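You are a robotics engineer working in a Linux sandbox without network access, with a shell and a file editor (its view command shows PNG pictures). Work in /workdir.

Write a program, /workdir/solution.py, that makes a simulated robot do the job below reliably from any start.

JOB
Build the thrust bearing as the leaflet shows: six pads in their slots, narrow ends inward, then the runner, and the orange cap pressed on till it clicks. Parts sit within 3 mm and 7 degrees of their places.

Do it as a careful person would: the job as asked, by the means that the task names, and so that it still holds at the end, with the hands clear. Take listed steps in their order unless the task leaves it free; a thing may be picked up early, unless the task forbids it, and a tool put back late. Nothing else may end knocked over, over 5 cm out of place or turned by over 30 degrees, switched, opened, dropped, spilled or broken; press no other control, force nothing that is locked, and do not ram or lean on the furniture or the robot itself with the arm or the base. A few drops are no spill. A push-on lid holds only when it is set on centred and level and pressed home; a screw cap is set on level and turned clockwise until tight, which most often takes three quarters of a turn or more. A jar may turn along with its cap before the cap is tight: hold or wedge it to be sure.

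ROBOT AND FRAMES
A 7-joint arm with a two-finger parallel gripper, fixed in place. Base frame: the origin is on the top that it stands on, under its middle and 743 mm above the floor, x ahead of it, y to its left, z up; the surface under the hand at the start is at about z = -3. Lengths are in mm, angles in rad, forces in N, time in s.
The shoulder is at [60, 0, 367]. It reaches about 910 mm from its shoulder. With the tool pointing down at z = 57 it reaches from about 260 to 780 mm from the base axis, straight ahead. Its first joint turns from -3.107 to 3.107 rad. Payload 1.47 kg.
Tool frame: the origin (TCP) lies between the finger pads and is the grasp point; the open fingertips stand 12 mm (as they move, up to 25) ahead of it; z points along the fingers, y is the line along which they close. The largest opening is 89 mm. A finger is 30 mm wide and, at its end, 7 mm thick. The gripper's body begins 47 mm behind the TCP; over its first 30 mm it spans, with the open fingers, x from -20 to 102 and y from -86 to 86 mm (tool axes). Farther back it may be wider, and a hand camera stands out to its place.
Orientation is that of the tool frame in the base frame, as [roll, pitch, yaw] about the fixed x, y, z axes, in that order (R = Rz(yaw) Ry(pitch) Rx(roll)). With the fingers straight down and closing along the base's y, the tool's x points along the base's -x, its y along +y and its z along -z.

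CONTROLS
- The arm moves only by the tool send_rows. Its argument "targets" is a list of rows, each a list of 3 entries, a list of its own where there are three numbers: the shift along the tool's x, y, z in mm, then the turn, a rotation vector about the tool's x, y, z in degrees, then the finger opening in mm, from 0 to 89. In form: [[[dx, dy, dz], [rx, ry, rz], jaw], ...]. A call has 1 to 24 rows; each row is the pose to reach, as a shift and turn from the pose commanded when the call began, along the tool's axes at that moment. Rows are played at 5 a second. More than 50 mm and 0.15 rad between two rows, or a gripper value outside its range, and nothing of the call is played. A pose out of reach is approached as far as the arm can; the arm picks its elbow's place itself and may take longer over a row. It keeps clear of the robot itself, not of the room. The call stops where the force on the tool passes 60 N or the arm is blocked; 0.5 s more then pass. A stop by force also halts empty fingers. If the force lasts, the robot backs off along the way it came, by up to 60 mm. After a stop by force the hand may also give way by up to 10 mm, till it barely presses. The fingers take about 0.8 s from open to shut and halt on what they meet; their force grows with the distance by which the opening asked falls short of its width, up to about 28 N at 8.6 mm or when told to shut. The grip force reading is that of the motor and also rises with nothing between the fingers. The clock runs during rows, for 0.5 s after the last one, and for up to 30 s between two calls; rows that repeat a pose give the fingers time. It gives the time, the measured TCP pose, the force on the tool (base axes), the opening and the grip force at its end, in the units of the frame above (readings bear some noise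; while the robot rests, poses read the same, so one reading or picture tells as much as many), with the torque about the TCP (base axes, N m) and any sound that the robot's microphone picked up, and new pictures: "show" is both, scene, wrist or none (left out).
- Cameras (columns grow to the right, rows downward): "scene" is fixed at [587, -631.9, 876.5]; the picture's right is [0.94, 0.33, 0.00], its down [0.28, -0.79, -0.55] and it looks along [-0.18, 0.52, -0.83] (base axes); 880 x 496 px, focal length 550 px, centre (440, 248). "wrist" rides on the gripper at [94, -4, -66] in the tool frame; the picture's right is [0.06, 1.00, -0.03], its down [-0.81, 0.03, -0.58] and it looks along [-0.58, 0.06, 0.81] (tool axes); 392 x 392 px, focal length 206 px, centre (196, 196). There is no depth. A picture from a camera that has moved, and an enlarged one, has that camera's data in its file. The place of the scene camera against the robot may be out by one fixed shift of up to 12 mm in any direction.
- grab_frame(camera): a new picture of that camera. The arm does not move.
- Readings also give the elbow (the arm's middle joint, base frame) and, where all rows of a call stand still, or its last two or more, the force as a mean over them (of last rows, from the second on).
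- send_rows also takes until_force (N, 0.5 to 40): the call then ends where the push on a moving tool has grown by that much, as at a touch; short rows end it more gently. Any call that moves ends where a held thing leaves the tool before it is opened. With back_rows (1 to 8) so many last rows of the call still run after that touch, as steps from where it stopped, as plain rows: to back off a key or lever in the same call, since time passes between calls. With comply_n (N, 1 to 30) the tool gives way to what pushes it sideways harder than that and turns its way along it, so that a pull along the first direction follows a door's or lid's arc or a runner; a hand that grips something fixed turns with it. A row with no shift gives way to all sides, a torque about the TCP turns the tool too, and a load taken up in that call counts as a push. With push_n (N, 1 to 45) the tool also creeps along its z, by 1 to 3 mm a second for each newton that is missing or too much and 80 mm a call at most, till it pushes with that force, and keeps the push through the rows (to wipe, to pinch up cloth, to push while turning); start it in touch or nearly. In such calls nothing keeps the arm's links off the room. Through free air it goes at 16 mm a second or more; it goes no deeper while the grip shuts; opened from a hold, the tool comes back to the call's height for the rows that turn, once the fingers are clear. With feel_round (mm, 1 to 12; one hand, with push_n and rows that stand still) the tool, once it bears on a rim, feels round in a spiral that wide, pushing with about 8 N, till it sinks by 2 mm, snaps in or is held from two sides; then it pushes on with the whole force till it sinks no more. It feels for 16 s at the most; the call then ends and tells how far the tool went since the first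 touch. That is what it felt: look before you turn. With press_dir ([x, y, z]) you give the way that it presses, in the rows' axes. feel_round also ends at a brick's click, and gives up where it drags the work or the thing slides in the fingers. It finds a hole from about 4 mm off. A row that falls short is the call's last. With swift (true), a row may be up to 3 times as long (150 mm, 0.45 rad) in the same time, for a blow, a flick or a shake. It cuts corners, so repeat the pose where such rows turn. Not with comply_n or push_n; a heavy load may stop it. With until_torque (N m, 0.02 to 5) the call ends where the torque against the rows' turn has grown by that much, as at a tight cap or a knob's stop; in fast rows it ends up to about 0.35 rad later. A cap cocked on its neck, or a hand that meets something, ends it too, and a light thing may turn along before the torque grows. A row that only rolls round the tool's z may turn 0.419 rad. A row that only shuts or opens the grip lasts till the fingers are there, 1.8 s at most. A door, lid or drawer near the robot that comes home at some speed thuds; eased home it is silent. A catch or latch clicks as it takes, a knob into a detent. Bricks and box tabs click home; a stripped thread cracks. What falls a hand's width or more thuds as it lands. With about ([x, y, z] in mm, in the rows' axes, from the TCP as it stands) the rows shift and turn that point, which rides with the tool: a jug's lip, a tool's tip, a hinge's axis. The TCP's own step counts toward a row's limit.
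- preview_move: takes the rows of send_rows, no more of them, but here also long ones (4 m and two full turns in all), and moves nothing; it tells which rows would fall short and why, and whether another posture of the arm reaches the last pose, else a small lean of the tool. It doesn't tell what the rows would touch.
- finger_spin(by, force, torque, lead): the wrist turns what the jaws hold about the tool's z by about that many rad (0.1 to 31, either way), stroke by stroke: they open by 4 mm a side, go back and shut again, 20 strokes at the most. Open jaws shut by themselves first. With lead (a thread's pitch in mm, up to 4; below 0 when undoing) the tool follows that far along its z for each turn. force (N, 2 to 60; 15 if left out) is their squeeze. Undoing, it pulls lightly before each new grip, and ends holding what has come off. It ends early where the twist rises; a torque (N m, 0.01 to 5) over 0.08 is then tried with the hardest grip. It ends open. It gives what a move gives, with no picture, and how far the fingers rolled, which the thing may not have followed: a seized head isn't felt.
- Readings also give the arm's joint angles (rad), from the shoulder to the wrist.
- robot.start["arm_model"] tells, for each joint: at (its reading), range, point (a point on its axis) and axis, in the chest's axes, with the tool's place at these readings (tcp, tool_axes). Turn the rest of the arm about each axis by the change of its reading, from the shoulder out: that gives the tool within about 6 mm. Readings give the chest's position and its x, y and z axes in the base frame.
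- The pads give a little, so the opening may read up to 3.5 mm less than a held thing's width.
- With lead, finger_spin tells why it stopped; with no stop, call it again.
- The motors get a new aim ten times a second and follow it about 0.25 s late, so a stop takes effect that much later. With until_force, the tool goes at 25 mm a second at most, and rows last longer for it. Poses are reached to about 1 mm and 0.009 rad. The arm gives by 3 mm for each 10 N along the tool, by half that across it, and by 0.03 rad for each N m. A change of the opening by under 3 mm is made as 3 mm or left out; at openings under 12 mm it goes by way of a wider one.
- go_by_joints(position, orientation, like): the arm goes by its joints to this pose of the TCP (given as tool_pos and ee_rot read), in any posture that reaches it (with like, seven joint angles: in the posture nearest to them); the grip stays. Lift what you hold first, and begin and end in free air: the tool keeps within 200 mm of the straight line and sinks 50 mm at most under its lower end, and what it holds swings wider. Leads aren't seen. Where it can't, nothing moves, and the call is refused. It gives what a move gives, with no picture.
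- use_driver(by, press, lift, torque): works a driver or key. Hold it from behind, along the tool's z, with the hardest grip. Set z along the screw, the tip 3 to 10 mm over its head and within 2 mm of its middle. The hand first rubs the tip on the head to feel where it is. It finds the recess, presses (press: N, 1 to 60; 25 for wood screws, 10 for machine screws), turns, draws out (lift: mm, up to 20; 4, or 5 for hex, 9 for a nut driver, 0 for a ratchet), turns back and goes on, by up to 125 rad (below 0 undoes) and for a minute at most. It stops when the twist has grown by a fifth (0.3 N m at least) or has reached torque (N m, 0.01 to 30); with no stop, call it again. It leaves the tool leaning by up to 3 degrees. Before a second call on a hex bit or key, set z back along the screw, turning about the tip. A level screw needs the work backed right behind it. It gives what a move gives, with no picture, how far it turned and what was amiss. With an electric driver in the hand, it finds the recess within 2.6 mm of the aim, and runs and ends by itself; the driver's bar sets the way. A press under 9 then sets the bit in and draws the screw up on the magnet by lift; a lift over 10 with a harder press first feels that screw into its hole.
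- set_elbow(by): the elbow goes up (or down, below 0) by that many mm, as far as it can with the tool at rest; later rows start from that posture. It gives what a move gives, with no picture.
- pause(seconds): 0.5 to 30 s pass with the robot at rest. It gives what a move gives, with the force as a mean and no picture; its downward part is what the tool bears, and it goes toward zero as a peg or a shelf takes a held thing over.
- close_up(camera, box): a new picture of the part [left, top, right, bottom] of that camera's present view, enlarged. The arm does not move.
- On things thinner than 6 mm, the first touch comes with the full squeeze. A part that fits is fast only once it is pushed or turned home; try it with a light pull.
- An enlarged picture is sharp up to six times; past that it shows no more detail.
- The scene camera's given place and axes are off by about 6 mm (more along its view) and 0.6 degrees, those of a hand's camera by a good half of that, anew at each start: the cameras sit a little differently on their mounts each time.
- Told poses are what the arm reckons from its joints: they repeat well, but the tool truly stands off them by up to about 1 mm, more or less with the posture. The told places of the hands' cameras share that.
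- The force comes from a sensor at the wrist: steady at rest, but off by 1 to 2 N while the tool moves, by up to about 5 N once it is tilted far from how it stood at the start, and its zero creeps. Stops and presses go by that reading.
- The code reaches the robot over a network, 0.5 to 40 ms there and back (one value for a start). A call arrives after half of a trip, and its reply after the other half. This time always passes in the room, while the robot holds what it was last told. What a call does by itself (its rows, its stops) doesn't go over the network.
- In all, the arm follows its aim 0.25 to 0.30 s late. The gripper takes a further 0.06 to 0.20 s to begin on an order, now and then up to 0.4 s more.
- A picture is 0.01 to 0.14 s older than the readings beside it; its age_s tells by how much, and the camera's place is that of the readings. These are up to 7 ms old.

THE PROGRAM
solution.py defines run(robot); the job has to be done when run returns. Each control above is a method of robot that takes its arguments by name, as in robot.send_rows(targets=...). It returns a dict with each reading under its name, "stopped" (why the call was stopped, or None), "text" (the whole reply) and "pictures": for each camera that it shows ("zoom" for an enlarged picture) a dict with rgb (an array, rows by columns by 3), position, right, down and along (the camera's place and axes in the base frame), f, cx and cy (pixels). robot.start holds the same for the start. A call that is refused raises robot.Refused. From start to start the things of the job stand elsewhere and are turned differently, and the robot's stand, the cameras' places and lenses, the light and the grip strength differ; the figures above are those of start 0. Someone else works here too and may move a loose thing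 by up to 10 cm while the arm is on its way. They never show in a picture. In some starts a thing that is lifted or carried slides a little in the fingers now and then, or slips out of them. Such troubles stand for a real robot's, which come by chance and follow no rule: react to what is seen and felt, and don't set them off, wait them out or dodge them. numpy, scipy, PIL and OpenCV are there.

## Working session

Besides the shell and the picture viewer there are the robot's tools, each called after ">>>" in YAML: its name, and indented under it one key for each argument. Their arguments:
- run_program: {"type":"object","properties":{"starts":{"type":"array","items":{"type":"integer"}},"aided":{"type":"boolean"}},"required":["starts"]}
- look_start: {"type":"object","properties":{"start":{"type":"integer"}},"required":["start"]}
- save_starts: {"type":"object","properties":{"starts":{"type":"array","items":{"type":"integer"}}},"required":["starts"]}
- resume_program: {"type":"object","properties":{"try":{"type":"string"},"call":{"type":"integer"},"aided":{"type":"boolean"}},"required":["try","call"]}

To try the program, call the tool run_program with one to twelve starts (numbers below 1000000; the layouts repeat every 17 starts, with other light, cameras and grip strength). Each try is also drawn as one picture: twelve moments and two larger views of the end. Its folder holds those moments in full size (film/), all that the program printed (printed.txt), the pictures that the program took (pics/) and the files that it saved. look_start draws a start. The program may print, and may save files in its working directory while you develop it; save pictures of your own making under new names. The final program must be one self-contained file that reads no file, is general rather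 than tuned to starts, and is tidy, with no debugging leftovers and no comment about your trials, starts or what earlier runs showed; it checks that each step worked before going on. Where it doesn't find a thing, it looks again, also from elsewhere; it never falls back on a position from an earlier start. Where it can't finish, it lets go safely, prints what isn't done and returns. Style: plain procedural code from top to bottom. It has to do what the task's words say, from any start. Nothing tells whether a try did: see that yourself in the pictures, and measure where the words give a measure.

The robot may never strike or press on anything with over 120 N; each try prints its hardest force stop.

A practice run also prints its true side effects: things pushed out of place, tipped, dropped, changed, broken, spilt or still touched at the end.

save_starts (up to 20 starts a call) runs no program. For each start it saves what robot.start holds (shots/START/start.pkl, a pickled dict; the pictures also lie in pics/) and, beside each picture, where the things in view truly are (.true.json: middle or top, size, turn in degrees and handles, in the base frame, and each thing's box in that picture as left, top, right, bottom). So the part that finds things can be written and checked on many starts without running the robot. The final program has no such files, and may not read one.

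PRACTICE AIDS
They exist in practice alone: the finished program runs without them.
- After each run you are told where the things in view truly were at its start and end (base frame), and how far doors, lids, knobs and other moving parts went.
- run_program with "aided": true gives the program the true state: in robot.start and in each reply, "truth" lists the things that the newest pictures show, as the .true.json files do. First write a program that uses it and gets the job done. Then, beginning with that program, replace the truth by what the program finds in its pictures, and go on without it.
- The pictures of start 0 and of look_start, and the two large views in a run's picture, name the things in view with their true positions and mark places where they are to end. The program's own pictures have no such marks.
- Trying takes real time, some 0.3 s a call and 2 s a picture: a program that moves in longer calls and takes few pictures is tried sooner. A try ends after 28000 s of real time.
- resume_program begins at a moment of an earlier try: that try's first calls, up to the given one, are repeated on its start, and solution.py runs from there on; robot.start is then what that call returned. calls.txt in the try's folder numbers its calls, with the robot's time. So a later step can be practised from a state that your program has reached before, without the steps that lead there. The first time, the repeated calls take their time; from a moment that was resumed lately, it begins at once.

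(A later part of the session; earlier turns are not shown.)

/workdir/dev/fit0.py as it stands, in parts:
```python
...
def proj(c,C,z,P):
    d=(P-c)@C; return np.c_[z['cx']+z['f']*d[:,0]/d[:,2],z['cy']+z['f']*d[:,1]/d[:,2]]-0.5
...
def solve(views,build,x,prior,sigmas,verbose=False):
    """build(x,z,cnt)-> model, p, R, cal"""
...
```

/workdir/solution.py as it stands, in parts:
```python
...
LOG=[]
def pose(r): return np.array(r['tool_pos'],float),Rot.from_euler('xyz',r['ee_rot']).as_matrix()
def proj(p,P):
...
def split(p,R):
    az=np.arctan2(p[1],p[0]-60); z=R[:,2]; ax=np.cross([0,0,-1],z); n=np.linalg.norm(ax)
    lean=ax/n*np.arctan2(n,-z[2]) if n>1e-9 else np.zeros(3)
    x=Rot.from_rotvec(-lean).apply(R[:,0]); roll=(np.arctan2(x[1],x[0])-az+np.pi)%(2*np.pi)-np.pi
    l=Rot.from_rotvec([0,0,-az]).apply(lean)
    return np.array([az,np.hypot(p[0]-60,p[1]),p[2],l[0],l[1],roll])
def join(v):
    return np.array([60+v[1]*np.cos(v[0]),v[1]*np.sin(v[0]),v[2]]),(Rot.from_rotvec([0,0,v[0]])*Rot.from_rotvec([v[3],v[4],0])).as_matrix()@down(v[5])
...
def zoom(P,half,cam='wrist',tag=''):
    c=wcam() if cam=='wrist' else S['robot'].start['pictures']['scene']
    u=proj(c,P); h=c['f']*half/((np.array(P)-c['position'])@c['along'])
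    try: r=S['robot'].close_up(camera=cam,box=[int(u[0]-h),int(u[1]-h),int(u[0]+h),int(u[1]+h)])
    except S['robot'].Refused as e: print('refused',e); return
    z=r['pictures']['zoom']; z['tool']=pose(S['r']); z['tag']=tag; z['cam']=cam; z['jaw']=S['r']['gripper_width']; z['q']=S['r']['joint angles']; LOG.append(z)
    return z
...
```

View /workdir/pics/a.png

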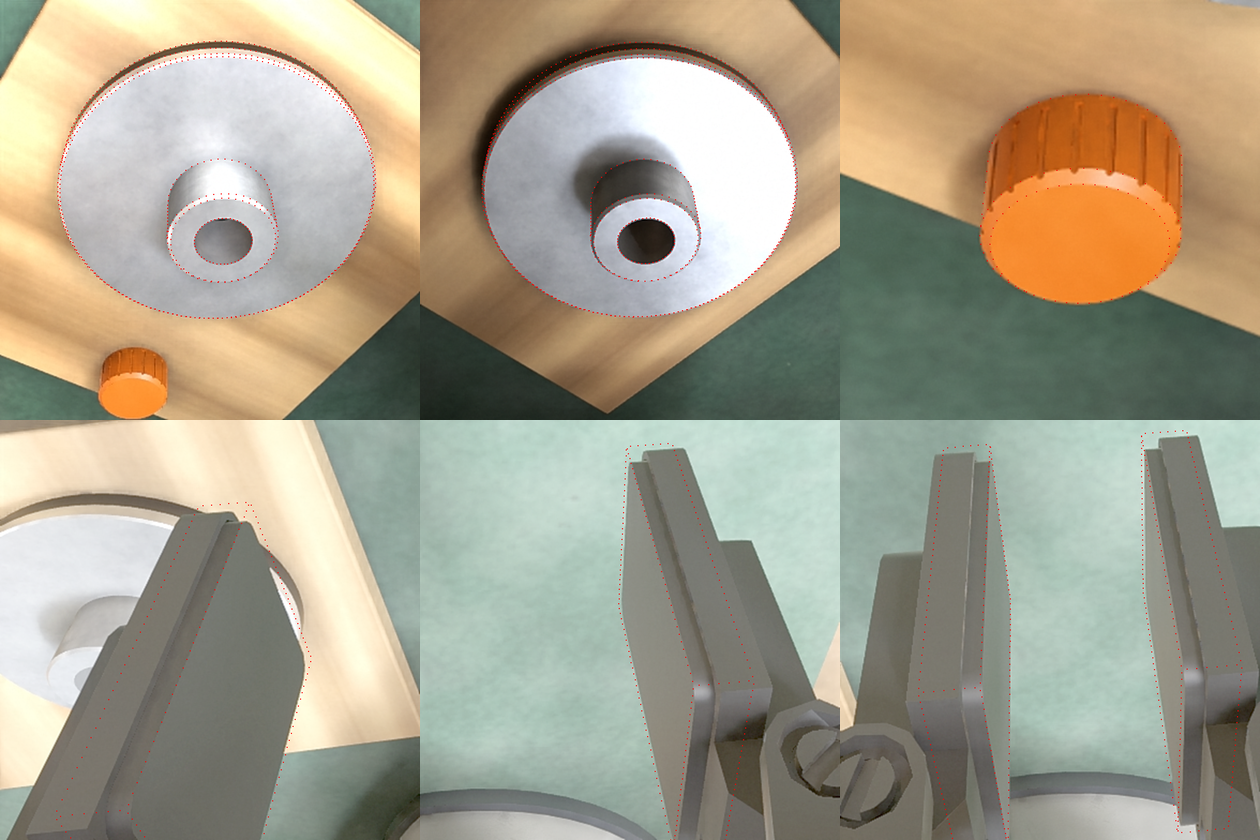

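```bash
cd /workdir; cat > dev/col.py <<'EOF'
import sys; sys.path.insert(0,'dev')
import pickle,json,numpy as np,cv2,geo
from PIL import Image,ImageDraw
np.set_printoptions(suppress=True,precision=2,linewidth=150)
D={}
for s in range(57):
    st=pickle.load(open(f'shots/{s}/start.pkl','rb'))
    T=json.load(open(f'shots/{s}/pics/000_scene.true.json'))['things']
    for cam in('scene','wrist'):
        c=st['pictures'][cam]; im=cv2.GaussianBlur(c['rgb'].astype(np.float32),(0,0),.7)
        def add(k,P):
            u=geo.proj(c,P).astype(int)
            if 0<=u[0]<im.shape[1] and 0<=u[1]<(im.shape[0] if cam=='scene' else 200): D.setdefault(k,[]).append(im[u[1],u[0]])
        for t in T:
            P=np.array(t['centre']); d=c['position']-P; d[2]=0; d/=np.linalg.norm(d)
            if t['name']=='thrust pad' and t['tilt']==0: add('pad',P+[0,0,11])
            if t['name']=='orange keeper cap': add('cap',P+[0,0,8])
            if t['name']=='carbon runner': add('runner',P+d*35-[0,0,6])
            if t['name']=='pad carrier':
                k=t['size'][0]/134; z=t['foot_top_z'][0]; P[2]=z
                add('face',P+d*24+[0,0,28*k]); add('blue',P+d*65*k+[0,0,11*k]); add('mat',P+d*82)
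            if t['name'] in('pad board','runner board'): add('wood',P)
            if 'shorts' in t['name']: add('shorts',P)
I=Image.new('RGB',(900,700),'white'); d=ImageDraw.Draw(I)
X=lambda a:450+a*300; Y=lambda b:270-b*300
for v in np.arange(-1.5,1.6,.25): d.line([X(v),0,X(v),700],fill='#ddd'); d.line([0,Y(v),900,Y(v)],fill='#ddd'); d.text((X(v),0),str(v),fill='black'); d.text((0,Y(v)),str(v),fill='black')
for k,col in dict(pad='black',cap='red',runner='gray',face='magenta',blue='blue',mat='green',wood='orange',shorts='cyan').items():
    v=np.log(np.array(D[k])+8)
    for r,g,b in v: d.ellipse([X(r-g)-2,Y(b-g)-2,X(r-g)+2,Y(b-g)+2],fill=col)
    print(k,len(v),np.percentile(np.array(D[k]).max(1),[2,10,50,90,98]))
I.save('pics/a.png')
s=geo.cam('shots/8/pics/000_scene.json'); a=np.radians(-51); t=np.array([np.cos(a),np.sin(a),0]); n=np.array([-t[1],t[0],0])
for u,v,z in((421,196,-7),(665,320,-7),(484,9,259),(768,101,259),(719,244,-7)): Q=geo.onz(s,u,v,z)-[636,-94,0]; print((Q@t).round(),(Q@n).round())
print(geo.proj(s,[417,-188,81]),'seen 438,238')
EOF
python3 dev/col.py
```

```text
pad 362 [ 69.37  97.85 163.82 209.44 239.6 ]
cap 76 [122.32 175.48 231.73 254.58 254.95]
runner 81 [ 54.01 118.05 177.55 226.24 253.83]
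face 101 [ 68.88  88.89 117.56 142.3  161.34]
blue 103 [ 53.26  66.85 115.95 196.81 225.35]
mat 107 [ 67.37  83.47 108.93 149.2  198.17]
wood 123 [ 98.2  132.93 187.56 246.32 254.79]
shorts 8 [ 89.87  94.7  145.05 204.06 230.41]
-214.0 -66.0
220.0 -67.0
-214.0 90.0
220.0 87.0
216.0 129.0
[426.21 245.39] seen 438,238
```

View /workdir/pics/a.png

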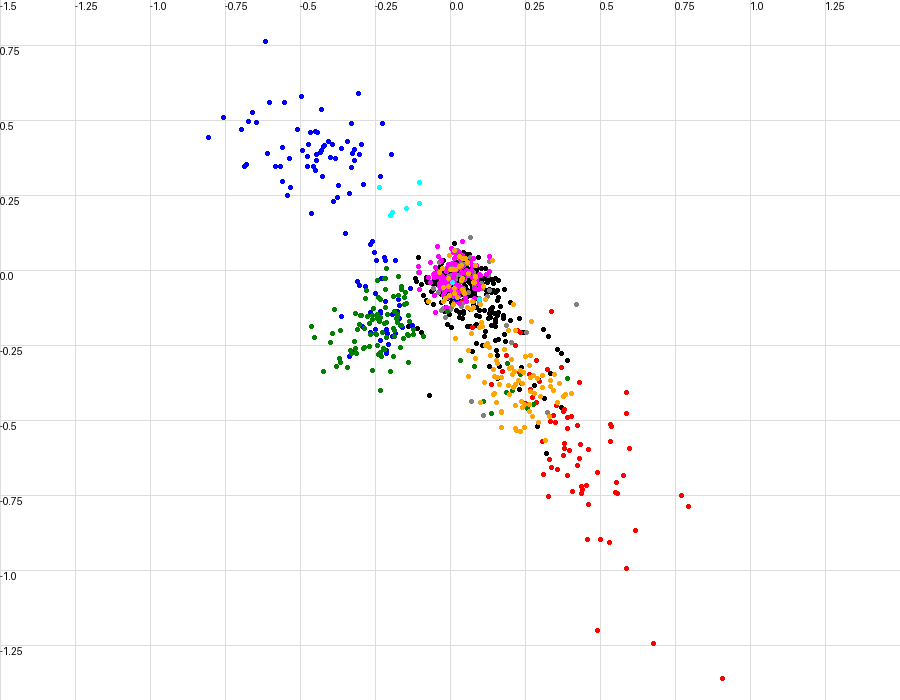

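```bash
mkdir -p /workdir/dev/src; cd /workdir/dev/src; cat > 10_head.py <<'EOF'
"""Builds the thrust bearing: three pads, the three between them, the runner, the cap.

Things are found roughly by colour and exactly by fitting their edges in enlarged
wrist pictures. A part that lies badly is set upright on the mat and taken anew.
Each part is measured again in the fingers, and once more in its seat.

Poses are 4 x 4 matrices in the base frame, in mm. All that is known is kept in one
dict, w. Parts are drawn at a nominal size and scaled to the measured carrier.
"""
import itertools

import cv2
import numpy as np
from numpy.linalg import inv, norm
from scipy import ndimage
from scipy.optimize import least_squares
from scipy.spatial import ConvexHull
from scipy.spatial.transform import Rotation

UP = np.array([0.0, 0.0, 1.0])
DEG = np.pi / 180

# Nominal sizes. The carrier's origin is the middle of its slotted face; a pad's is
# the root of its tab, with x toward the wide end; the runner's and the cap's are
# the middles of their undersides.
FACE_HEIGHT, DISC_RADIUS, FOOT_RADIUS, SLOT_RADIUS = 28.4, 58.8, 67.0, 41.6
POST_RADIUS, SHOULDER_HEIGHT, NUB_RADIUS, POST_HEIGHT = 9.1, 48.7, 6.1, 59.9
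PAD_OUTLINE = [(-14.2, 9.65), (11.2, 20.8), (13.9, 7.8)]
PAD_TOP = [(-13.55, 9.1), (10.7, 19.8), (13.2, 7.6)]
PAD_HEIGHT, TAB_DEPTH = 14.3, 9.1
RUNNER_RADIUS, RUNNER_DISC, HUB_RADIUS, RUNNER_HEIGHT = 55.8, 10.9, 18.3, 33.2
CAP_RADIUS, CAP_HEIGHT = 14.2, 16.1
BOARD_HEIGHT, RAIL_HEIGHT = 10.0, 10.0
LEAFLET_WIDTH, LEAFLET_LEAN, LEAFLET_HEIGHT = 425.0, 155.0, 265.0


# ---------------------------------------------------------------- geometry

def unit(v):
    return v / np.maximum(norm(v, axis=-1, keepdims=True), 1e-12)


def turn(vector):
    return cv2.Rodrigues(np.array(vector, float))[0]


def turn_vector(R):
    return Rotation.from_matrix(R).as_rotvec()


def swing(a, b):
    """The smallest rotation that takes direction a to direction b."""
    return Rotation.align_vectors([b], [a])[0].as_matrix()


def frame(R=np.eye(3), p=(0, 0, 0)):
    T = np.eye(4)
    T[:3, :3], T[:3, 3] = R, p
    return T


def shifted(T, by):
    return frame(T[:3, :3], T[:3, 3] + by)


def apply(T, points):
    return points @ T[:3, :3].T + T[:3, 3]


def heading(angle):
    return np.array([np.cos(angle), np.sin(angle), 0.0])


def bearing(v):
    return np.arctan2(v[1], v[0])


def wrap(angle, period=2 * np.pi):
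    return (angle + period / 2) % period - period / 2


def angle_between(a, b):
    return np.arccos(np.clip(unit(a) @ unit(b), -1, 1))


def apart(A, B):
    """Distance and angle between two poses."""
    return norm(A[:3, 3] - B[:3, 3]), norm(turn_vector(A[:3, :3].T @ B[:3, :3]))


def ramp(x, low, high):
    return np.clip((x - low) / (high - low), 0, 1)


def lattice(xs, ys, zs):
    return np.stack(np.meshgrid(xs, ys, zs, indexing='ij'), -1).reshape(-1, 3).astype(float)


EOF
cat > 20_shapes.py <<'EOF'
# ---------------------------------------------------------------- shapes
# A convex solid is a stack of rings of corners; a shape is a set of such solids
# with sample points along their edges.

def mirrored(half, z):
    """A ring from the corners of its half at positive y."""
    return [(x, -y, z) for x, y in half] + [(x, y, z) for x, y in half[::-1]]


def oblong(x, y, z):
    return mirrored([(-x, y), (x, y)], z)


def turned(*profile):
    """A round solid from (radius, height) pairs."""
    count = 48 if profile[0][0] > 30 else 24
    circle = np.array([heading(2 * np.pi * k / count) for k in range(count)])
    return np.array([circle * r / np.cos(np.pi / count) + z * UP for r, z in profile])


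def solids_of(kind, scale):
    if kind == 'pad':
        solids = [[mirrored(PAD_OUTLINE, 0), mirrored(PAD_OUTLINE, PAD_HEIGHT - 0.8),
                   mirrored(PAD_TOP, PAD_HEIGHT)],
                  [oblong(5.0, 1.35, -TAB_DEPTH), oblong(7.15, 3.0, 2.9 - TAB_DEPTH),
                   oblong(7.15, 3.0, 0)]]
    elif kind == 'runner':
        solids = [turned((RUNNER_RADIUS, 0), (RUNNER_RADIUS, 5.5)),
                  turned((RUNNER_RADIUS, 5.5), (RUNNER_RADIUS, RUNNER_DISC - 0.8),
                         (RUNNER_RADIUS - 0.8, RUNNER_DISC)),
                  turned((HUB_RADIUS, RUNNER_DISC), (HUB_RADIUS, RUNNER_HEIGHT - 1),
                         (HUB_RADIUS - 1, RUNNER_HEIGHT)),
                  turned((9.5, RUNNER_HEIGHT - 1), (9.5, RUNNER_HEIGHT))]
    elif kind == 'cap':
        solids = [turned((CAP_RADIUS, 0), (CAP_RADIUS, CAP_HEIGHT - 1.5),
                         (CAP_RADIUS - 1.5, CAP_HEIGHT)),
                  turned((NUB_RADIUS + 0.3, 0), (NUB_RADIUS + 0.3, 1))]
    else:
        slot = np.array([oblong(7.35, 3.27, -1), oblong(7.35, 3.27, 0)]) + [SLOT_RADIUS, 0, 0]
        solids = [turned((DISC_RADIUS, -12), (DISC_RADIUS, -1), (DISC_RADIUS - 1, 0)),
                  turned((POST_RADIUS, 0), (POST_RADIUS, SHOULDER_HEIGHT - 1.3),
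                         (POST_RADIUS - 1.3, SHOULDER_HEIGHT)),
                  turned((NUB_RADIUS, SHOULDER_HEIGHT), (NUB_RADIUS, POST_HEIGHT - 1.4),
                         (NUB_RADIUS - 1.4, POST_HEIGHT))]
        solids += [slot @ turn(UP * k * np.pi / 3).T for k in range(6)]
    return [np.array(solid, float) * scale for solid in solids]


def shape_of(solids, spacing):
    """Edge samples (place, direction, length, both faces) and each solid's planes."""
    edges, planes = [], []
    for rings in solids:
        ahead = np.roll(rings, -1, 1)
        walls = unit(np.cross(ahead[:-1] - rings[:-1], rings[1:] - rings[:-1]))
        top = unit(np.cross(rings[0, 1] - rings[0, 0], rings[0, 2] - rings[0, 1]))
        lid = np.broadcast_to(top, rings[:1].shape)
        faces = np.concatenate([-lid, walls, lid])
        for group in ((rings, ahead, faces[:-1], faces[1:]),
                      (rings[:-1], rings[1:], np.roll(walls, 1, 1), walls)):
            edges.append(np.stack(group).reshape(4, -1, 3))
        normals = np.vstack([walls.reshape(-1, 3), -top, top])
        anchors = np.vstack([rings[:-1].reshape(-1, 3), rings[0, 0], rings[-1, 0]])
        planes.append((normals, (normals * anchors).sum(1)))
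    a, b, left, right = np.concatenate(edges, 1)
    length = norm(b - a, axis=1)
    counts = np.maximum(1, np.round(length / spacing)).astype(int) * (length > 1.3)
    index = np.repeat(np.arange(len(a)), counts)
    share = np.concatenate([(np.arange(n) + 0.5) / max(n, 1) for n in counts])
    corners = np.vstack([rings.reshape(-1, 3) for rings in solids])
    middle = (corners.min(0) + corners.max(0)) / 2
    return dict(points=a[index] + (b - a)[index] * share[:, None], along=unit(b - a)[index],
                length=length[index] / counts[index], left=left[index], right=right[index],
                planes=planes, corners=corners, middle=middle,
                radius=norm(corners - middle, axis=1).max())


def shown_edges(shape, eye):
    """Numbers of the samples on creases and outlines that are seen from eye."""
    rays = eye - shape['points']
    left, right = (rays * shape['left']).sum(1) > 0, (rays * shape['right']).sum(1) > 0
    crease = (shape['left'] * shape['right']).sum(1) < 0.8
    shown = np.flatnonzero((left != right) | (left & crease))
    for normals, offsets in shape['planes']:
        rate = rays[shown] @ normals.T + 1e-9
        crossing = (offsets - 0.15 - shape['points'][shown] @ normals.T) / rate
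        enters, leaves = np.where(rate < 0, crossing, 0), np.where(rate > 0, crossing, 1)
        shown = shown[enters.max(1) >= leaves.min(1)]
    return shown


def skin_of(shape, spacing):
    """Points all over a shape's surface."""
    low, high = shape['corners'].min(0), shape['corners'].max(0)
    grid = lattice(*[np.arange(a + 0.1, b, spacing) for a, b in zip(low, high)])
    skin = [shape['points'], shape['corners']]
    for normals, offsets in shape['planes']:
        height = grid @ normals.T - offsets
        depth = -height.max(1)
        lifted = grid + normals[height.argmax(1)] * depth[:, None]
        skin.append(lifted[(depth >= 0) & (depth < spacing)])
    return np.vstack(skin)


def rests_of(kind, shape):
    """The rotations, but for a turn about the vertical, in which a part can lie."""
    if kind == 'runner':
        return [np.eye(3)]
    if kind == 'cap':
        return [turn([0, tilt * DEG, 0]) for tilt in (0, 25, 90, 155, 180)]
    hull = ConvexHull(shape['corners'])
    mass = shape['middle'] + [1.5, 0, 4.0]
    downs = []
    for plane in hull.equations:
        foot = mass - plane[:3] * (plane[:3] @ mass + plane[3])
        stable = (hull.equations @ np.append(foot, 1)).max() < 0.01
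        if stable and all(plane[:3] @ other < 0.997 for other in downs):
            downs.append(plane[:3])
    return [swing(down, -UP) for down in downs]


def tip_reach(jaw):
    """How far the fingertips stand ahead of the TCP; they ride on 55 mm links."""
    return np.sqrt(55 ** 2 - (jaw / 2 - 9) ** 2) - 30


def hand_boxes(narrow, wide):
    """Boxes (low and high corner, tool frame) round the hand between two openings."""
    a, b, tip = narrow / 2, wide / 2, max(tip_reach(narrow), tip_reach(wide))
    finger = np.array([[(-15, a, tip - 38), (15, b + 6.5, tip)],
                       [(-7.5, a, tip - 38), (7.5, b + 12.5, tip - 6)],
                       [(-15, a, tip - 50), (15, b + 20, tip - 37)],
                       [(-11, a, tip - 90), (11, b + 47, tip - 46)]])
    body = [[(-24, -48, -75), (27, 48, -37)], [(-56, -52, -240), (40, 52, -66)],
            [(55, -22, -100), (112, 22, -45)], [(20, -10, -125), (75, 10, -68)]]
    return np.concatenate([finger, np.sort(finger * [1, -1, 1], axis=1), body])


def box_corners(boxes):
    picks = np.array(list(itertools.product((0, 1), repeat=3)))
    return boxes[:, picks, np.arange(3)].reshape(-1, 3)


def box_gap(boxes, tool, balls):
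    """Least distance from the hand's boxes to balls given as x, y, z, radius."""
    local = ((balls[:, :3] - tool[:3, 3]) @ tool[:3, :3]).astype(np.float32)
    near = (np.abs(local[:, :2]) - balls[:, 3:] < 135).all(1) & (local[:, 2] - balls[:, 3] < 55)
    if not near.any():
        return 30.0
    local = local[near, None]
    beyond = np.maximum(boxes[:, 0] - local, local - boxes[:, 1])
    gaps = norm(np.maximum(beyond, 0), axis=2) + np.minimum(beyond.max(2), 0)
    return min(30.0, (gaps.min(1) - balls[near, 3]).min())


def balls_at(points, radius):
    return np.column_stack([points, np.full(len(points), radius)])


EOF
cat > 30_vision.py <<'EOF'
# ---------------------------------------------------------------- pictures

def pose_of(reading):
    return frame(Rotation.from_euler('xyz', reading['ee_rot']).as_matrix(), reading['tool_pos'])


def view_of(w, picture, on_hand=True):
    """A picture with its camera's pose and, for the wrist, the hand that is in the way."""
    axes = np.stack([picture[name] for name in ('right', 'down', 'along')], 1)
    told = frame(turn(turn_vector(axes)), picture['position'])
    return dict(rgb=picture['rgb'], f=picture['f'], told=told,
                size=np.array(picture['rgb'].shape[1::-1]),
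                centre=np.array([picture['cx'], picture['cy']]) - 0.5,
                camera=told @ w['correction'] if on_hand else told,
                tool=w['tool'] if on_hand else None, jaw=w['reading']['gripper_width'])


def view_from(w, tool):
    """The geometry of a whole wrist picture with the tool at a pose."""
    return dict(w['lens'], camera=tool @ w['mount'] @ w['correction'], tool=tool,
                jaw=w['reading']['gripper_width'])


def project(view, points):
    """Pixels and depths of points."""
    local = (points - view['camera'][:3, 3]) @ view['camera'][:3, :3]
    depth = np.maximum(local[..., 2], 1.0)
    return view['centre'] + view['f'] * local[..., :2] / depth[..., None], depth


def in_sight(view, points):
    """Which points lie in the picture and not behind the hand."""
    pixels, depth = project(view, points)
    seen = (depth > 1) & ((pixels > 1) & (pixels < view['size'] - 2)).all(1)
    if view['tool'] is not None:
        to_tool = inv(view['tool'])
        eye = apply(to_tool, view['camera'][:3, 3])
        rays = apply(to_tool, points[seen]) - eye + 1e-9
        boxes = hand_boxes(view['jaw'] + 1, view['jaw'])[:9]
        free = np.ones(len(rays), bool)
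        for low, high in boxes - eye:
            a, b = low / rays, high / rays
            free &= np.minimum(a, b).max(1).clip(0) > np.maximum(a, b).min(1).clip(None, 1)
        seen[seen] = free
    return seen


def read_pixels(image, pixels):
    return cv2.remap(image, pixels.astype(np.float32), None, cv2.INTER_LINEAR,
                     borderMode=cv2.BORDER_REPLICATE)


def wide_view(w):
    return view_of(w, w['robot'].grab_frame(camera='wrist')['pictures']['wrist'])


def close_view(w, point, radius):
    """An enlarged wrist picture of what lies within radius of a point."""
    whole = view_from(w, w['tool'])
    pixel, depth = project(whole, point)
    slant = norm(point - whole['camera'][:3, 3]) / depth
    side = whole['size'].min()
    half = np.clip(whole['f'] * radius * slant / depth, side / 12, side / 2)
    pixel = np.clip(pixel, half, whole['size'] - half)
    box = [int(round(v)) for v in (*(pixel - half), *(pixel + half))]
    return view_of(w, w['robot'].close_up(camera='wrist', box=box)['pictures']['zoom'])


def tints(view, white):
    """How blue, green, wooden, orange and steel-grey each pixel is, from 0 to 1."""
    level = np.log(cv2.GaussianBlur(view['rgb'].astype(np.float32), (0, 0), 0.8) + 8)
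    glare = ramp(level.min(2), np.log(235), np.log(250))
    level = level - white
    red, blue = level[..., 0] - level[..., 1], level[..., 2] - level[..., 1]
    green = ramp(-red - blue / 2, 0.08, 0.2) * ramp(-red, 0.02, 0.1)
    light = level[..., 1] - np.average(level[..., 1], weights=green + 1e-3)
    grey = ramp(np.hypot(red, blue), 0.2, 0.08) * ramp(light, -0.6, 0.0)
    maps = dict(blue=ramp(blue - red, 0.3, 0.7) * ramp(blue, 0.05, 0.2), green=green,
                wood=ramp(red - blue, 0.15, 0.3) * ramp(red, -0.1, 0.0) * (1 - glare),
                orange=ramp(red - blue, 0.8, 1.5), grey=np.maximum(grey, glare))
    return {name: image.astype(np.float32) for name, image in maps.items()}


def tint_at(views, name, grid):
    """A tint's mean over the views at a grid of points, and how many views see each."""
    total, count = np.zeros(grid.shape[:2]), np.zeros(grid.shape[:2])
    for view in views:
        if 'open' not in view:
            pixels = lattice(np.arange(0, view['size'][0], 2), np.arange(0, view['size'][1], 2), [0])
            rays = np.column_stack([(pixels[:, :2] - view['centre']) / view['f'], np.ones(len(pixels))])
            seen = in_sight(view, apply(view['camera'], 500 * rays))
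            seen = seen.reshape(-1, (view['size'][1] + 1) // 2).T.astype(np.float32)
            view['open'] = cv2.resize(seen, [int(v) for v in view['size']])
        pixels, depth = project(view, grid)
        seen = (read_pixels(view['open'], pixels) > 0.99) & (depth > 1)
        seen &= (pixels < view['size'] - 2).all(2)
        total += seen * read_pixels(view['tints'][name], pixels)
        count += seen
    return total / np.maximum(count, 1), count


# ---------------------------------------------------------------- fitting edges

def prepare_edges(view):
    """Adds the log picture and the slope that stands out from its grain."""
    if 'level' not in view:
        view['level'] = cv2.GaussianBlur(np.log(view['rgb'].astype(np.float32) + 40), (0, 0), 0.8)
        view['grain'] = max(0.018, 3 * np.median(norm(np.diff(view['level'], axis=0), axis=2)))


def match_edges(view, shape, T, reach):
    """Looks beside each seen edge sample, about reach mm far, for the picture's edge.

    Gives the samples, the directions across them, how far that way the edge lies
    (mm), how clear it is (0 to 1) and the samples' apparent lengths.
    """
    prepare_edges(view)
    eye = view['camera'][:3, 3]
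    shown = shown_edges(shape, apply(inv(T), eye))
    shown = shown[in_sight(view, apply(T, shape['points'][shown]))]
    points = apply(T, shape['points'][shown])
    if len(points) == 0:
        return points, points, np.zeros(0), np.zeros(0), np.zeros(0)
    across = np.cross(unit(points - eye), shape['along'][shown] @ T[:3, :3].T)
    length, across = shape['length'][shown] * norm(across, axis=1), unit(across)
    pixels, depth = project(view, points)
    flat = (across @ view['camera'][:3, :3])[:, :2]
    per_mm = view['f'] / (depth * np.maximum(norm(flat, axis=1), 0.1))
    flat = unit(flat)
    spread = float(np.clip(reach * np.median(per_mm), 0.9, 40))
    steps = np.arange(-np.ceil(2.5 * spread) - 2, np.ceil(2.5 * spread) + 2.1, 0.5)
    line = pixels[:, None] + flat[:, None] * steps[:, None]
    beside = (flat[:, ::-1] * [1, -1])[:, None]
    profile = np.mean([read_pixels(view['level'], line + k * beside) for k in (-2.5, 0, 2.5)], 0)
    slope = norm(profile[:, 2:] - profile[:, :-2], axis=2)
    before, here, after = slope[:, :-2], slope[:, 1:-1], slope[:, 2:]
    merit = (here >= before) * (here > after) * here / (here + 2 * view['grain'])
    merit = merit * np.exp(-0.5 * (steps[2:-2] / spread) ** 2)
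    best = (np.arange(len(points)), merit.argmax(1))
    bend = np.minimum(before[best] - 2 * here[best] + after[best], -1e-6)
    offset = steps[2:-2][best[1]] + np.clip((before[best] - after[best]) / bend / 4, -0.3, 0.3)
    clear = (merit[best] > 0) * here[best] ** 2 / (here[best] ** 2 + view['grain'] ** 2)
    return points, across, offset / per_mm, clear, length


def match_views(views, shape, T, reach):
    matches = [match_edges(view, shape, T, reach) for view in views]
    return [np.concatenate(column) for column in zip(*matches)]


def fit(views, shape, T, reaches=(2, 1.5, 1, 0.7, 0.5, 0.35, 0.3), hold=np.eye(6) * 0.02):
    """Moves a shape onto the pictures' edges.

    hold is the stiffness against leaving the given pose, for the shift (mm) and the
    turn (as arc at the shape's radius), in base axes.
    """
    gone = np.zeros(6)
    for reach in reaches:
        points, across, offset, clear, length = match_views(views, shape, T, reach)
        middle = apply(T, shape['middle'])
        J = np.hstack([across, np.cross(points - middle, across) / shape['radius']])
        weighted = J.T * (length * clear / (1 + (offset / (0.6 * reach)) ** 2))
        step = np.linalg.solve(weighted @ J + hold + 0.05 * np.eye(6), weighted @ offset - hold @ gone)
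        gone += step
        R = turn(step[3:] / shape['radius'])
        T = frame(R, middle + step[:3] - R @ middle) @ T
    return T


def support(views, shape, T):
    """The share of a shape's edges that the pictures show, and their whole length."""
    _, _, offset, clear, length = match_views(views, shape, T, 0.5)
    return (length * clear * np.exp(-0.5 * (offset / 0.4) ** 2)).sum() / (length.sum() + 5), length.sum()


def edge_maps(view, per_mm):
    """For twelve directions, how near each pixel of the halved picture is to such an edge."""
    prepare_edges(view)
    dx, dy = [cv2.Sobel(view['level'], -1, a, 1 - a) / 8 for a in (1, 0)]
    xx, yy, xy = (dx * dx).sum(2), (dy * dy).sum(2), (dx * dy).sum(2)
    slope, doubled = np.sqrt(xx + yy), np.arctan2(2 * xy, xx - yy)
    ridge = np.maximum(slope - cv2.GaussianBlur(slope, (0, 0), 2.5), 0)
    clear = ridge ** 2 / (ridge ** 2 + (0.5 * view['grain']) ** 2)
    disc = cv2.getStructuringElement(cv2.MORPH_ELLIPSE, (2 * round(0.5 * per_mm) + 1,) * 2)
    maps = []
    for k in range(12):
        response = clear * np.maximum(np.cos(doubled - k * np.pi / 6), 0) ** 3
        response = cv2.GaussianBlur(response.astype(np.float32), (0, 0), 1.2)[::2, ::2]
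        maps.append(cv2.GaussianBlur(cv2.dilate(response, disc), (0, 0), 0.3 * per_mm))
    return np.array(maps)


def locate(views, shape, rotations, spot, levels, span=14, tries=12):
    """The best pose, and its support, of a shape that rests on one of the levels near a spot."""
    steps = np.arange(-span, span + 1, 2)
    offsets = lattice(steps, steps, np.array(levels) - levels[0])
    poses = []
    for R in rotations:
        place = spot - R @ shape['middle']
        poses.append(frame(R, [*place[:2], levels[0] - (shape['corners'] @ R[2]).min()]))
    scores = np.zeros((len(poses), len(offsets)))
    for view in views:
        eye = view['camera'][:3, 3]
        anchor = apply(poses[0], shape['middle'])
        pixel, depth = project(view, anchor)
        moves = np.round((project(view, anchor + offsets)[0] - pixel) / 2).astype(int)
        rim = np.abs(moves).max() + 1
        maps = np.pad(edge_maps(view, view['f'] / depth) - 0.2, ((0, 0), (rim, rim), (rim, rim)))
        flat, strides = maps.ravel(), np.array([1, maps.shape[2]])
        for score, T in zip(scores, poses):
            shown = shown_edges(shape, (eye - T[:3, 3]) @ T[:3, :3])[::2]
            points = apply(T, shape['points'][shown])
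            across = np.cross(unit(points - eye), shape['along'][shown] @ T[:3, :3].T)
            direction = np.round(bearing((across @ view['camera'][:3, :3]).T) * 12 / np.pi) % 12
            cells = np.round(np.clip(project(view, points)[0], 0, view['size'] - 2) / 2) + rim
            index = (direction * maps[0].size + cells @ strides).astype(int)
            weight = (shape['length'][shown] * norm(across, axis=1)).astype(np.float32)
            score += weight @ flat[index[:, None] + moves @ strides]
    found, tried = [], []
    for k in np.argsort(-scores.max(1)):
        T = shifted(poses[k], offsets[scores[k].argmax()])
        if not any(far < 4 and off < 14 * DEG for far, off in (apart(T, old) for old in tried)):
            tried.append(T)
            T = fit(views, shape, T)
            share, length = support(views, shape, T)
            found.append(((share - 0.3) * length, share, T))
        if len(tried) == tries:
            break
    _, share, T = max(found, key=lambda entry: entry[0])
    return T, share


EOF
cat > 40_arm.py <<'EOF'
# ---------------------------------------------------------------- the arm
# A shelf may overhang the bench, so the elbow is kept level with the shoulder,
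# on the side that faces away from the wall.

def arm_of(start):
    model, chest = start['arm_model'], np.array(start['chest position'])
    return dict(at=np.array(model['at']), range=np.array(model['range']),
                points=np.array(model['point']) + chest, axes=unit(np.array(model['axis'])),
                tool=frame(pose_of(start)[:3, :3], np.array(model['tcp']) + chest))


def forward(arm, joints):
    """The tool's pose, and a point and the axis of each joint."""
    R, p, points, axes = np.eye(3), np.zeros(3), [], []
    for point, axis, angle in zip(arm['points'], arm['axes'], joints - arm['at']):
        points.append(R @ point + p)
        axes.append(R @ axis)
        R = R @ turn(axis * angle)
        p = points[-1] - R @ point
    return frame(R, p) @ arm['tool'], np.array(points), np.array(axes)


def posture(w, tool):
    """Joint angles for a tool pose with the elbow out sideways, or None."""
    arm, side, shoulder = w['arm'], w['side'], w['shoulder']
    if norm(apply(tool, -247 * UP) - shoulder) > 724:
        return None
    joints = np.array([bearing(tool[:3, 3] - shoulder) + side * 1.1, 1.5, -side * 1.6, 2.0,
                       side * 1.5, 1.5, 0.0])
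    roll = forward(arm, joints)[0][:3, :3].T @ tool[:3, :3]
    joints[6] = np.arctan2(roll[1, 0] - roll[0, 1], roll[0, 0] + roll[1, 1])
    for _ in range(20):
        at, points, axes = forward(arm, joints)
        elbow, wrist = points[3] - shoulder, points[5] - shoulder
        above = unit(np.cross(wrist, np.cross(UP, wrist)))
        share = elbow @ wrist / (wrist @ wrist)
        rise = (np.cross(axes, points[3] - points) @ above * (np.arange(7) < 3)
                - np.cross(axes, points[5] - points) @ above * (np.arange(7) < 4) * share)
        J = np.vstack([np.cross(axes, at[:3, 3] - points).T, 200 * axes.T, rise])
        error = np.r_[tool[:3, 3] - at[:3, 3], 200 * turn_vector(tool[:3, :3] @ at[:3, :3].T),
                      -elbow @ above]
        if np.abs(error).max() < 0.2:
            joints[::2] = wrap(joints[::2])
            spare = np.minimum(joints - arm['range'][:, 0], arm['range'][:, 1] - joints)
            fits = (spare > [0.1, 0.05, 0.1, 0.25, 0.15, 0.3, 0.2]).all() and joints[3] > 0.62
            return joints if fits else None
        step = J.T @ np.linalg.solve(J @ J.T + 25 * np.eye(7), error)
        joints = joints + step * min(1, 0.5 / np.abs(step).max())
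    return None


def arm_gap(w, joints, balls):
    """Least distance from the forearm and the wrist to the balls, the bench and the column."""
    points = forward(w['arm'], joints)[1]
    spine = np.vstack([np.linspace(points[3], points[5], 5), points[6]])
    girth = np.array([100, 90, 90, 100, 90, 60])
    tall = balls[balls[:, 2] > spine[:, 2].min() - 150]
    gaps = norm(tall[:, None, :3] - spine, axis=2) - tall[:, 3:] - girth
    column = norm((spine - w['shoulder'])[3:, :2], axis=1) - 100 - girth[3:]
    return min(gaps.min(initial=30), (spine[:, 2] - girth).min() - w['floor'], column.min())


def hand_gap(w, boxes, tool, balls):
    bench = apply(tool, box_corners(boxes))[:, 2].min() - w['floor']
    return min(box_gap(boxes, tool, balls), bench)


def note(w, reading):
    w['reading'], w['tool'] = reading, pose_of(reading)
    return reading


def rows_to(w, poses, jaw):
    steps = [inv(w['tool']) @ T for T in poses]
    return [[T[:3, 3].tolist(), (turn_vector(T[:3, :3]) / DEG).tolist(), float(jaw)] for T in steps]


def line_to(start, goal, stride):
    distance, angle = apart(start, goal)
    count = int(max(1, np.ceil(distance / stride), np.ceil(angle / 0.12)))
    count = min(count, 23)
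    spin = turn_vector(goal[:3, :3] @ start[:3, :3].T)
    return [frame(turn(spin * t) @ start[:3, :3], start[:3, 3] + t * (goal - start)[:3, 3])
            for t in np.arange(1, count + 1) / count]


def glide(w, goal, stride=20, jaw=None, **options):
    """A short straight move. True if the tool arrived."""
    w['jaw'] = w['jaw'] if jaw is None else float(np.clip(jaw, 0, 89))
    rows = rows_to(w, line_to(w['tool'], goal, stride) + [goal], w['jaw'])
    reading = note(w, w['robot'].send_rows(targets=rows, **options))
    return not reading['stopped'] and apart(w['tool'], goal)[0] < 3


def set_jaw(w, jaw):
    w['jaw'] = float(np.clip(jaw, 0, 89))
    note(w, w['robot'].send_rows(targets=[[[0, 0, 0], [0, 0, 0], w['jaw']]] * 2))
    return w['reading']['gripper_width']


def raised(w, tool, extra=0):
    """The pose, lifted if need be till the hand and its load pass over the carrier's post."""
    points = box_corners(hand_boxes(20, 60))
    if w['held']:
        points = np.vstack([points, apply(w['held']['grip'], w['shapes'][w['held']['kind']]['corners'])])
    safe = w['floor'] + (FACE_HEIGHT + POST_HEIGHT) * w['scale'] + 18 + extra
    return shifted(tool, UP * max(0, safe - apply(tool, points)[:, 2].min()))


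def way_is_clear(w, start, goal):
    """Whether the hand stays high and free while the joints turn evenly between two postures."""
    boxes = hand_boxes(w['reading']['gripper_width'], w['reading']['gripper_width'])
    for joints in np.linspace(start, goal, int(np.abs(goal - start).max() / 0.15) + 3)[1:-1]:
        tool = forward(w['arm'], joints)[0]
        if raised(w, tool)[2, 3] > tool[2, 3] + 10 or box_gap(boxes, tool, w['room']) < 0:
            return False
        if arm_gap(w, joints, w['room']) < -25:
            return False
    return True


def swing_to(w, tool, joints):
    """One move by the joints; where that is refused, the same way by rows."""
    try:
        reading = w['robot'].go_by_joints(
            position=tool[:3, 3].tolist(), like=joints.tolist(),
            orientation=Rotation.from_matrix(tool[:3, :3]).as_euler('xyz').tolist())
        note(w, reading)
    except w['robot'].Refused:
        start = np.array(w['reading']['joint angles'])
        way = [w['tool']]
        for between in np.linspace(start, joints, int(np.abs(joints - start).max() / 0.1) + 2)[1:]:
            way += line_to(way[-1], forward(w['arm'], between)[0], 35)
        for k in range(1, len(way), 24):
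            rows = rows_to(w, way[k:k + 24], w['jaw'])
            if 'short' in w['robot'].preview_move(targets=rows)['text']:
                return False
            if note(w, w['robot'].send_rows(targets=rows))['stopped']:
                return False
        glide(w, tool)
    distance, angle = apart(w['tool'], tool)
    return distance < 5 and angle < 0.05


def travel(w, tool):
    """Goes through free air to a raised pose. True if the tool arrived."""
    goal = posture(w, tool)
    if goal is None:
        return False
    if raised(w, w['tool'])[2, 3] > w['tool'][2, 3] + 4 and not glide(w, raised(w, w['tool'])):
        return False
    start = np.array(w['reading']['joint angles'])
    half = forward(w['arm'], (start + goal) / 2)[0]
    routes = [[], [raised(w, half, 25)], [raised(w, w['tool'], 60), raised(w, tool, 60)],
              [raised(w, shifted(half, w['front'] * 80), 40)], [w['rest']]]
    for stops in routes:
        postures = [start] + [posture(w, T) for T in stops] + [goal]
        if all(q is not None for q in postures) and (
                stops is routes[-1] or all(way_is_clear(w, *leg) for leg in zip(postures, postures[1:]))):
            return all(swing_to(w, T, q) for T, q in zip(stops + [tool], postures[1:]))
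    return False


def pointing_down(yaw):
    """Fingers down, the camera toward yaw."""
    return turn(UP * yaw) @ np.diag([1.0, -1.0, -1.0])


def station(w, point, azimuth, elevation=57 * DEG, distance=215, skew=0.0, pitch=0.0):
    """A tool pose whose camera stands at that azimuth, elevation and distance from a point."""
    eye = point + distance * (heading(azimuth) * np.cos(elevation) + UP * np.sin(elevation))
    R = pointing_down(azimuth + skew) @ turn([0, pitch, 0])
    out = (eye - R @ w['mount'][:3, 3] - w['shoulder']) * [1, 1, 0]
    lean = 0.7 * ramp(norm(out), 660, 850) - 0.5 * ramp(norm(out), 290, 130)
    R = turn(np.cross(unit(out), UP) * lean) @ R
    return raised(w, frame(R, eye - R @ w['mount'][:3, 3]))


def can_stand(w, tool):
    if box_gap(hand_boxes(89, 89), tool, w['room']) < 8:
        return False
    joints = posture(w, tool)
    return joints is not None and arm_gap(w, joints, w['room']) > 0


EOF
cat > 50_start.py <<'EOF'
# ---------------------------------------------------------------- getting ready

def plan_grid(centre, half, cell, z):
    steps = np.arange(-half, half + 0.1, cell)
    return lattice(centre[0] + steps, centre[1] + steps, [z]).reshape(len(steps), -1, 3)


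def ring_mean(image, inner, outer, cell):
    steps = np.arange(-(outer // cell), outer // cell + 1) * cell
    radius = np.hypot(*np.meshgrid(steps, steps))
    ring = ((radius >= inner) & (radius <= outer)).astype(float)
    return cv2.filter2D(image, -1, ring / ring.sum(), borderType=cv2.BORDER_CONSTANT)


def blue_ring(w, views):
    """Where a blue ring stands on the green mat, and how clearly."""
    grid = plan_grid([420, 0], 720, 4, w['floor'] + 9)
    blue, green = tint_at(views, 'blue', grid)[0], tint_at(views, 'green', grid)[0]
    ring = ring_mean(blue, 54, 78, 4) - ring_mean(blue + green, 0, 44, 4) - ring_mean(blue, 86, 110, 4)
    score = ring.clip(0) * ring_mean(green, 80, 110, 4)
    return grid.reshape(-1, 3)[score.argmax()], score.max()


def first_look(w, pictures):
    """Finds the carrier roughly, and the bench's front, where most of the mat lies."""
    views = [view_of(w, picture, name == 'wrist') for name, picture in pictures.items()]
    for view in views:
        view['tints'] = tints(view, np.zeros(3))
    centre, score = max((blue_ring(w, [view]) for view in views), key=lambda found: found[1])
    if score < 0.05:
        return False
    grid = plan_grid(centre, 330, 6, w['floor'])
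    green = np.max([tint_at([view], 'green', grid)[0] for view in views], 0)
    green *= norm(grid - centre, axis=2) < 330
    w['front'] = unit(((grid - centre) * green[..., None]).sum((0, 1)) * [1, 1, 0])
    w['side'] = np.sign(np.cross(centre - w['shoulder'], w['front'])[2])
    w['carrier'] = frame(p=[centre[0], centre[1], w['floor'] + FACE_HEIGHT])
    w['leaflet'] = frame(turn(UP * bearing(-w['front'])), centre - 120 * w['front'] - 9 * UP)
    return True


def room_balls(w):
    """Balls on the tall things: the leaflet and the robot's stand."""
    sheet = lattice([0], np.linspace(-0.5, 0.5, 25) * (LEAFLET_WIDTH + 30), np.linspace(0, 1, 18))
    sheet = sheet * [0, 1, LEAFLET_HEIGHT] + np.outer(sheet[:, 2], [LEAFLET_LEAN, 0, 0]) + [8, 0, 0]
    plate = lattice(np.arange(-44, 120, 16), np.arange(-128, 225, 16), [86])
    foot = [120 * heading(a) + z * UP for a in np.arange(-2, 2, 0.12) for z in (10, 30, 50)]
    return balls_at(np.vstack([apply(w['leaflet'], sheet), plate, foot]), 17)


def lower_elbow(w):
    """Swings the arm out from under the shelf and lays the elbow over to the front."""
    azimuth = bearing(w['carrier'][:3, 3] - w['shoulder']) + w['side'] * 40 * DEG
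    upright = np.array([azimuth, -0.05, 0, 2.2, 0, np.pi - 2.25, 0])
    place = w['shoulder'] * [1, 1, 0] + 440 * heading(azimuth) + (w['floor'] + 220) * UP
    w['rest'] = frame(pointing_down(azimuth + w['side'] * 60 * DEG), place)
    swing_to(w, forward(w['arm'], upright)[0], upright)
    return swing_to(w, w['rest'], posture(w, w['rest']))


def slot_pattern(view, centre):
    """The six dark slots near a centre: their middle, radius and turn, and their contrast."""
    grid = plan_grid(centre, 90, 1, centre[2])
    level = np.log(read_pixels(view['rgb'].mean(2).astype(np.float32), project(view, grid)[0]) + 20)
    dark = ndimage.gaussian_filter(np.minimum(ndimage.black_tophat(level, 11), 0.6), 2.5)
    dark -= ndimage.gaussian_filter(dark, 8)
    best = (0, centre, SLOT_RADIUS, 0)
    for yaw, radius in itertools.product(np.arange(0, 60, 1.5) * DEG, np.arange(34, 50, 0.6)):
        cells = [np.round(60 + radius * heading(yaw + k * np.pi / 3)).astype(int) for k in range(6)]
        score = sum(dark[i:i + 61, j:j + 61] for i, j, _ in cells) / 6
        if score.max() > best[0]:
            best = (score.max(), grid[60:121, 60:121].reshape(-1, 3)[score.argmax()], radius, yaw)
    return best


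def adjust_camera(w, views, patterns):
    """Solves for the camera's seat on the hand and the carrier's pose and size together."""
    yaw = patterns[0][3]
    sixths = np.arange(6) * np.pi / 3
    slots = SLOT_RADIUS * np.array([heading(a) for a in sixths])
    seen = [project(view, middle + radius * np.array(
        [heading(yaw + wrap(own - yaw, np.pi / 3) + a) for a in sixths]))[0]
        for view, (_, middle, radius, own) in zip(views, patterns)]
    doubt = np.array([5, 5, 9, 0.008, 0.008, 0.008])
    sizes = np.r_[doubt, 5, 5, 5, 0.05, 0.05]

    def unpack(x):
        return frame(turn(x[3:6]), x[:3]), frame(turn(UP * x[9]), x[6:9]), x[10]

    def slot_errors(x):
        correction, carrier, scale = unpack(x)
        errors = [x[:6] / doubt]
        for view, pixels in zip(views, seen):
            at, depth = project(dict(view, camera=view['told'] @ correction), apply(carrier, slots * scale))
            errors.append(((at - pixels) * depth[:, None] / view['f']).ravel() * 2)
        return np.concatenate(errors)

    def edge_errors(x, matches):
        correction, carrier, scale = unpack(x)
        errors = [(apply(inv(view['told'] @ correction) @ carrier, points * scale) * planes).sum(1)
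                  for view, (points, planes) in zip(views, matches)]
        return np.concatenate(errors + [x[:6] / doubt])

    x = np.r_[np.zeros(6), np.mean([p[1] for p in patterns], 0), yaw, 1]
    x = least_squares(slot_errors, x, x_scale=sizes, loss='soft_l1', f_scale=2).x
    for reach in (1.5, 1.2, 1, 0.8, 0.6, 0.5, 0.5, 0.4, 0.4, 0.4, 0.4, 0.4):
        correction, carrier, scale = unpack(x)
        shape, matches = shape_of(solids_of('carrier', scale), 2.5), []
        for view in views:
            view['camera'] = camera = view['told'] @ correction
            points, across, offset, clear, length = match_edges(view, shape, carrier, reach)
            ray = unit(points + across * offset[:, None] - camera[:3, 3])
            planes = unit(across - ray * (across * ray).sum(1)[:, None]) @ camera[:3, :3]
            weight = np.minimum(length, 3) * clear / (1 + (offset / reach) ** 2)
            matches.append((apply(inv(carrier), points) / scale, planes * np.sqrt(weight)[:, None]))
        x = least_squares(edge_errors, x, x_scale=sizes, args=(matches,)).x
    w['correction'], w['carrier'], w['scale'] = unpack(x)
    w['floor'] = w['carrier'][2, 3] - FACE_HEIGHT * w['scale']
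    return support(views, shape, w['carrier'])[0]


def calibrate(w):
    """Looks at the bare carrier from several sides and slants. True if all views agree."""
    views, patterns = [], []
    for azimuth, elevation, distance, skew, pitch in (
            (0, 60, 250, 0, 0), (0, 40, 250, 0, -28), (-40, 72, 210, -60, 0), (-110, 55, 230, 30, 0),
            (180, 75, 230, 0, 25), (110, 55, 230, -30, 0), (40, 72, 210, 60, 0), (0, 85, 230, 0, 30)):
        centre = np.median([p[1] for p in patterns], 0) if patterns else w['carrier'][:3, 3]
        for change in (0, 20, -20, 40, -40):
            tool = station(w, centre, bearing(w['front']) + (azimuth + change) * DEG,
                           elevation * DEG, distance, skew * DEG, pitch * DEG)
            if can_stand(w, tool) and travel(w, tool):
                view = close_view(w, centre + 12 * UP, 72 if patterns else 95)
                pattern = slot_pattern(view, centre)
                if pattern[0] > 0.15:
                    views.append(view)
                    patterns.append(pattern)
                break
    if len(views) < 5 or adjust_camera(w, views, patterns) < 0.5:
        return False
    face = apply(w['carrier'], np.array([[24 * heading(a) for a in np.arange(0, 6.2, 0.2)]]))
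    colours = [read_pixels(view['rgb'], project(view, face)[0])[0] for view in views]
    level = np.log(np.vstack(colours) + 8.0)
    w['white'] = np.median(level - level[:, 1:2], 0)
    return True


def new_world(robot):
    start = robot.start
    w = dict(robot=robot, arm=arm_of(start), jaw=89.0, correction=np.eye(4), white=np.zeros(3),
             floor=-5.0, scale=1.0, held=None, loose=[], seated={})
    note(w, start)
    w['shoulder'] = w['arm']['points'][0]
    w['lens'] = view_of(w, start['pictures']['wrist'])
    w['mount'] = inv(w['tool']) @ w['lens']['told']
    return w


EOF
cd /workdir; cat > dev/build.py <<'EOF'
import glob,sys
src=''.join(open(f).read() for f in sorted(glob.glob('/workdir/dev/src/*.py')))
open('/workdir/dev/sol.py','w').write(src.rstrip()+'\n')
open('/workdir/solution.py','w').write((src+''.join('\n\n'+open(f'/workdir/dev/{n}.py').read() for n in sys.argv[1:])).rstrip()+'\n')
EOF
python3 dev/build.py; cat > dev/t1.py <<'EOF'
import sys; sys.path.insert(0,'dev')
from sol import *
import pickle,json,types,glob
o=[]
for s in sorted(int(p.split('/')[1]) for p in glob.glob('shots/*')):
    st=pickle.load(open(f'shots/{s}/start.pkl','rb'))
    T=json.load(open(f'shots/{s}/pics/000_scene.true.json'))['things']
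    c=[t for t in T if t['name']=='pad carrier'][0]; L=[t['yaw'] for t in T if 'leaflet' in t['name']]
    w=new_world(types.SimpleNamespace(start=st)); ok=first_look(w,st['pictures'])
    sc=[]
    for n,p in st['pictures'].items():
        v=view_of(w,p,n=='wrist'); v['tints']=tints(v,np.zeros(3)); P,k=blue_ring(w,[v]); sc.append(f"{k:.2f}/{norm(P[:2]-c['centre'][:2]):.0f}")
    o.append(f"{s}:{' '.join(sc)} {w.get('side',0):.0f} {bearing(w['front'])/DEG if ok else 0:.0f}"+(f"({wrap((L[0]-90)*DEG)/DEG:.0f})" if L else ''))
for i in range(17): print(' | '.join(x for x in o if int(x.split(':')[0])%17==i))
EOF
time python3 dev/t1.py
```

```text
0:0.29/20 0.21/2 -1 -144 | 17:0.35/17 0.25/5 -1 -138(-139) | 34:0.22/13 0.11/5 -1 -145(-139) | 51:0.15/2 0.18/4 -1 -142
1:0.26/35 0.13/23 -1 -141(-148) | 18:0.23/37 0.05/20 -1 -154(-148) | 35:0.21/7 0.17/15 -1 -153(-148) | 52:0.24/35 0.19/7 -1 -139
2:0.27/12 0.18/1 -1 -101(-91) | 19:0.29/16 0.14/4 -1 -100(-91) | 36:0.21/14 0.14/9 -1 -93(-91) | 53:0.28/16 0.22/12 -1 -85
3:0.32/28 0.21/10 -1 -131 | 20:0.27/15 0.24/2 -1 -121 | 37:0.30/16 0.22/7 -1 -123 | 54:0.32/20 0.14/7 -1 -129(-122)
4:0.21/9 0.13/10 1 66 | 21:0.24/11 0.22/9 1 69(81) | 38:0.23/20 0.10/6 1 72(81) | 55:0.21/14 0.18/13 -1 -105
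5:0.19/10 0.14/6 1 84 | 22:0.19/27 0.21/8 1 86 | 39:0.23/17 0.19/14 1 83 | 56:0.22/17 0.12/14 1 85(94)
6:0.24/14 0.22/8 1 66 | 23:0.26/15 0.15/9 1 74(80) | 40:0.25/22 0.17/4 1 69(80)
7:0.23/23 0.12/10 -1 -119 | 24:0.23/15 0.19/9 -1 -125(-126) | 41:0.26/3 0.17/9 -1 -124(-126)
8:0.30/22 0.16/12 -1 -154(-141) | 25:0.22/12 0.21/8 -1 -150(-141) | 42:0.30/24 0.25/8 -1 -151(-141)
9:0.27/21 0.14/6 1 76 | 26:0.28/24 0.12/9 1 77 | 43:0.25/29 0.18/8 1 76(85)
10:0.27/8 0.15/16 -1 -115(-103) | 27:0.27/13 0.06/8 -1 -123(-103) | 44:0.25/9 0.15/12 -1 -128(-103)
11:0.23/12 0.16/9 -1 -114 | 28:0.27/34 0.09/3 -1 -124(-129) | 45:0.29/21 0.18/7 -1 -125(-129)
12:0.24/2 0.15/5 -1 -87 | 29:0.32/22 0.10/4 -1 -80(-86) | 46:0.32/18 0.14/4 -1 -84
13:0.26/24 0.00/198 1 37 | 30:0.29/43 0.00/380 1 40 | 47:0.22/9 0.17/9 1 39(49)
14:0.35/24 0.17/3 1 87(96) | 31:0.29/19 0.18/10 1 87(96) | 48:0.25/5 0.22/3 1 92(96)
15:0.24/13 0.19/2 1 95(87) | 32:0.23/24 0.17/9 1 88(87) | 49:0.14/15 0.10/9 1 87(87)
16:0.25/24 0.00/361 -1 -91 | 33:0.20/31 0.00/331 -1 -99 | 50:0.23/12 0.11/13 -1 -98
real	0m17.728s
user	0m28.496s
sys	0m0.980s
```

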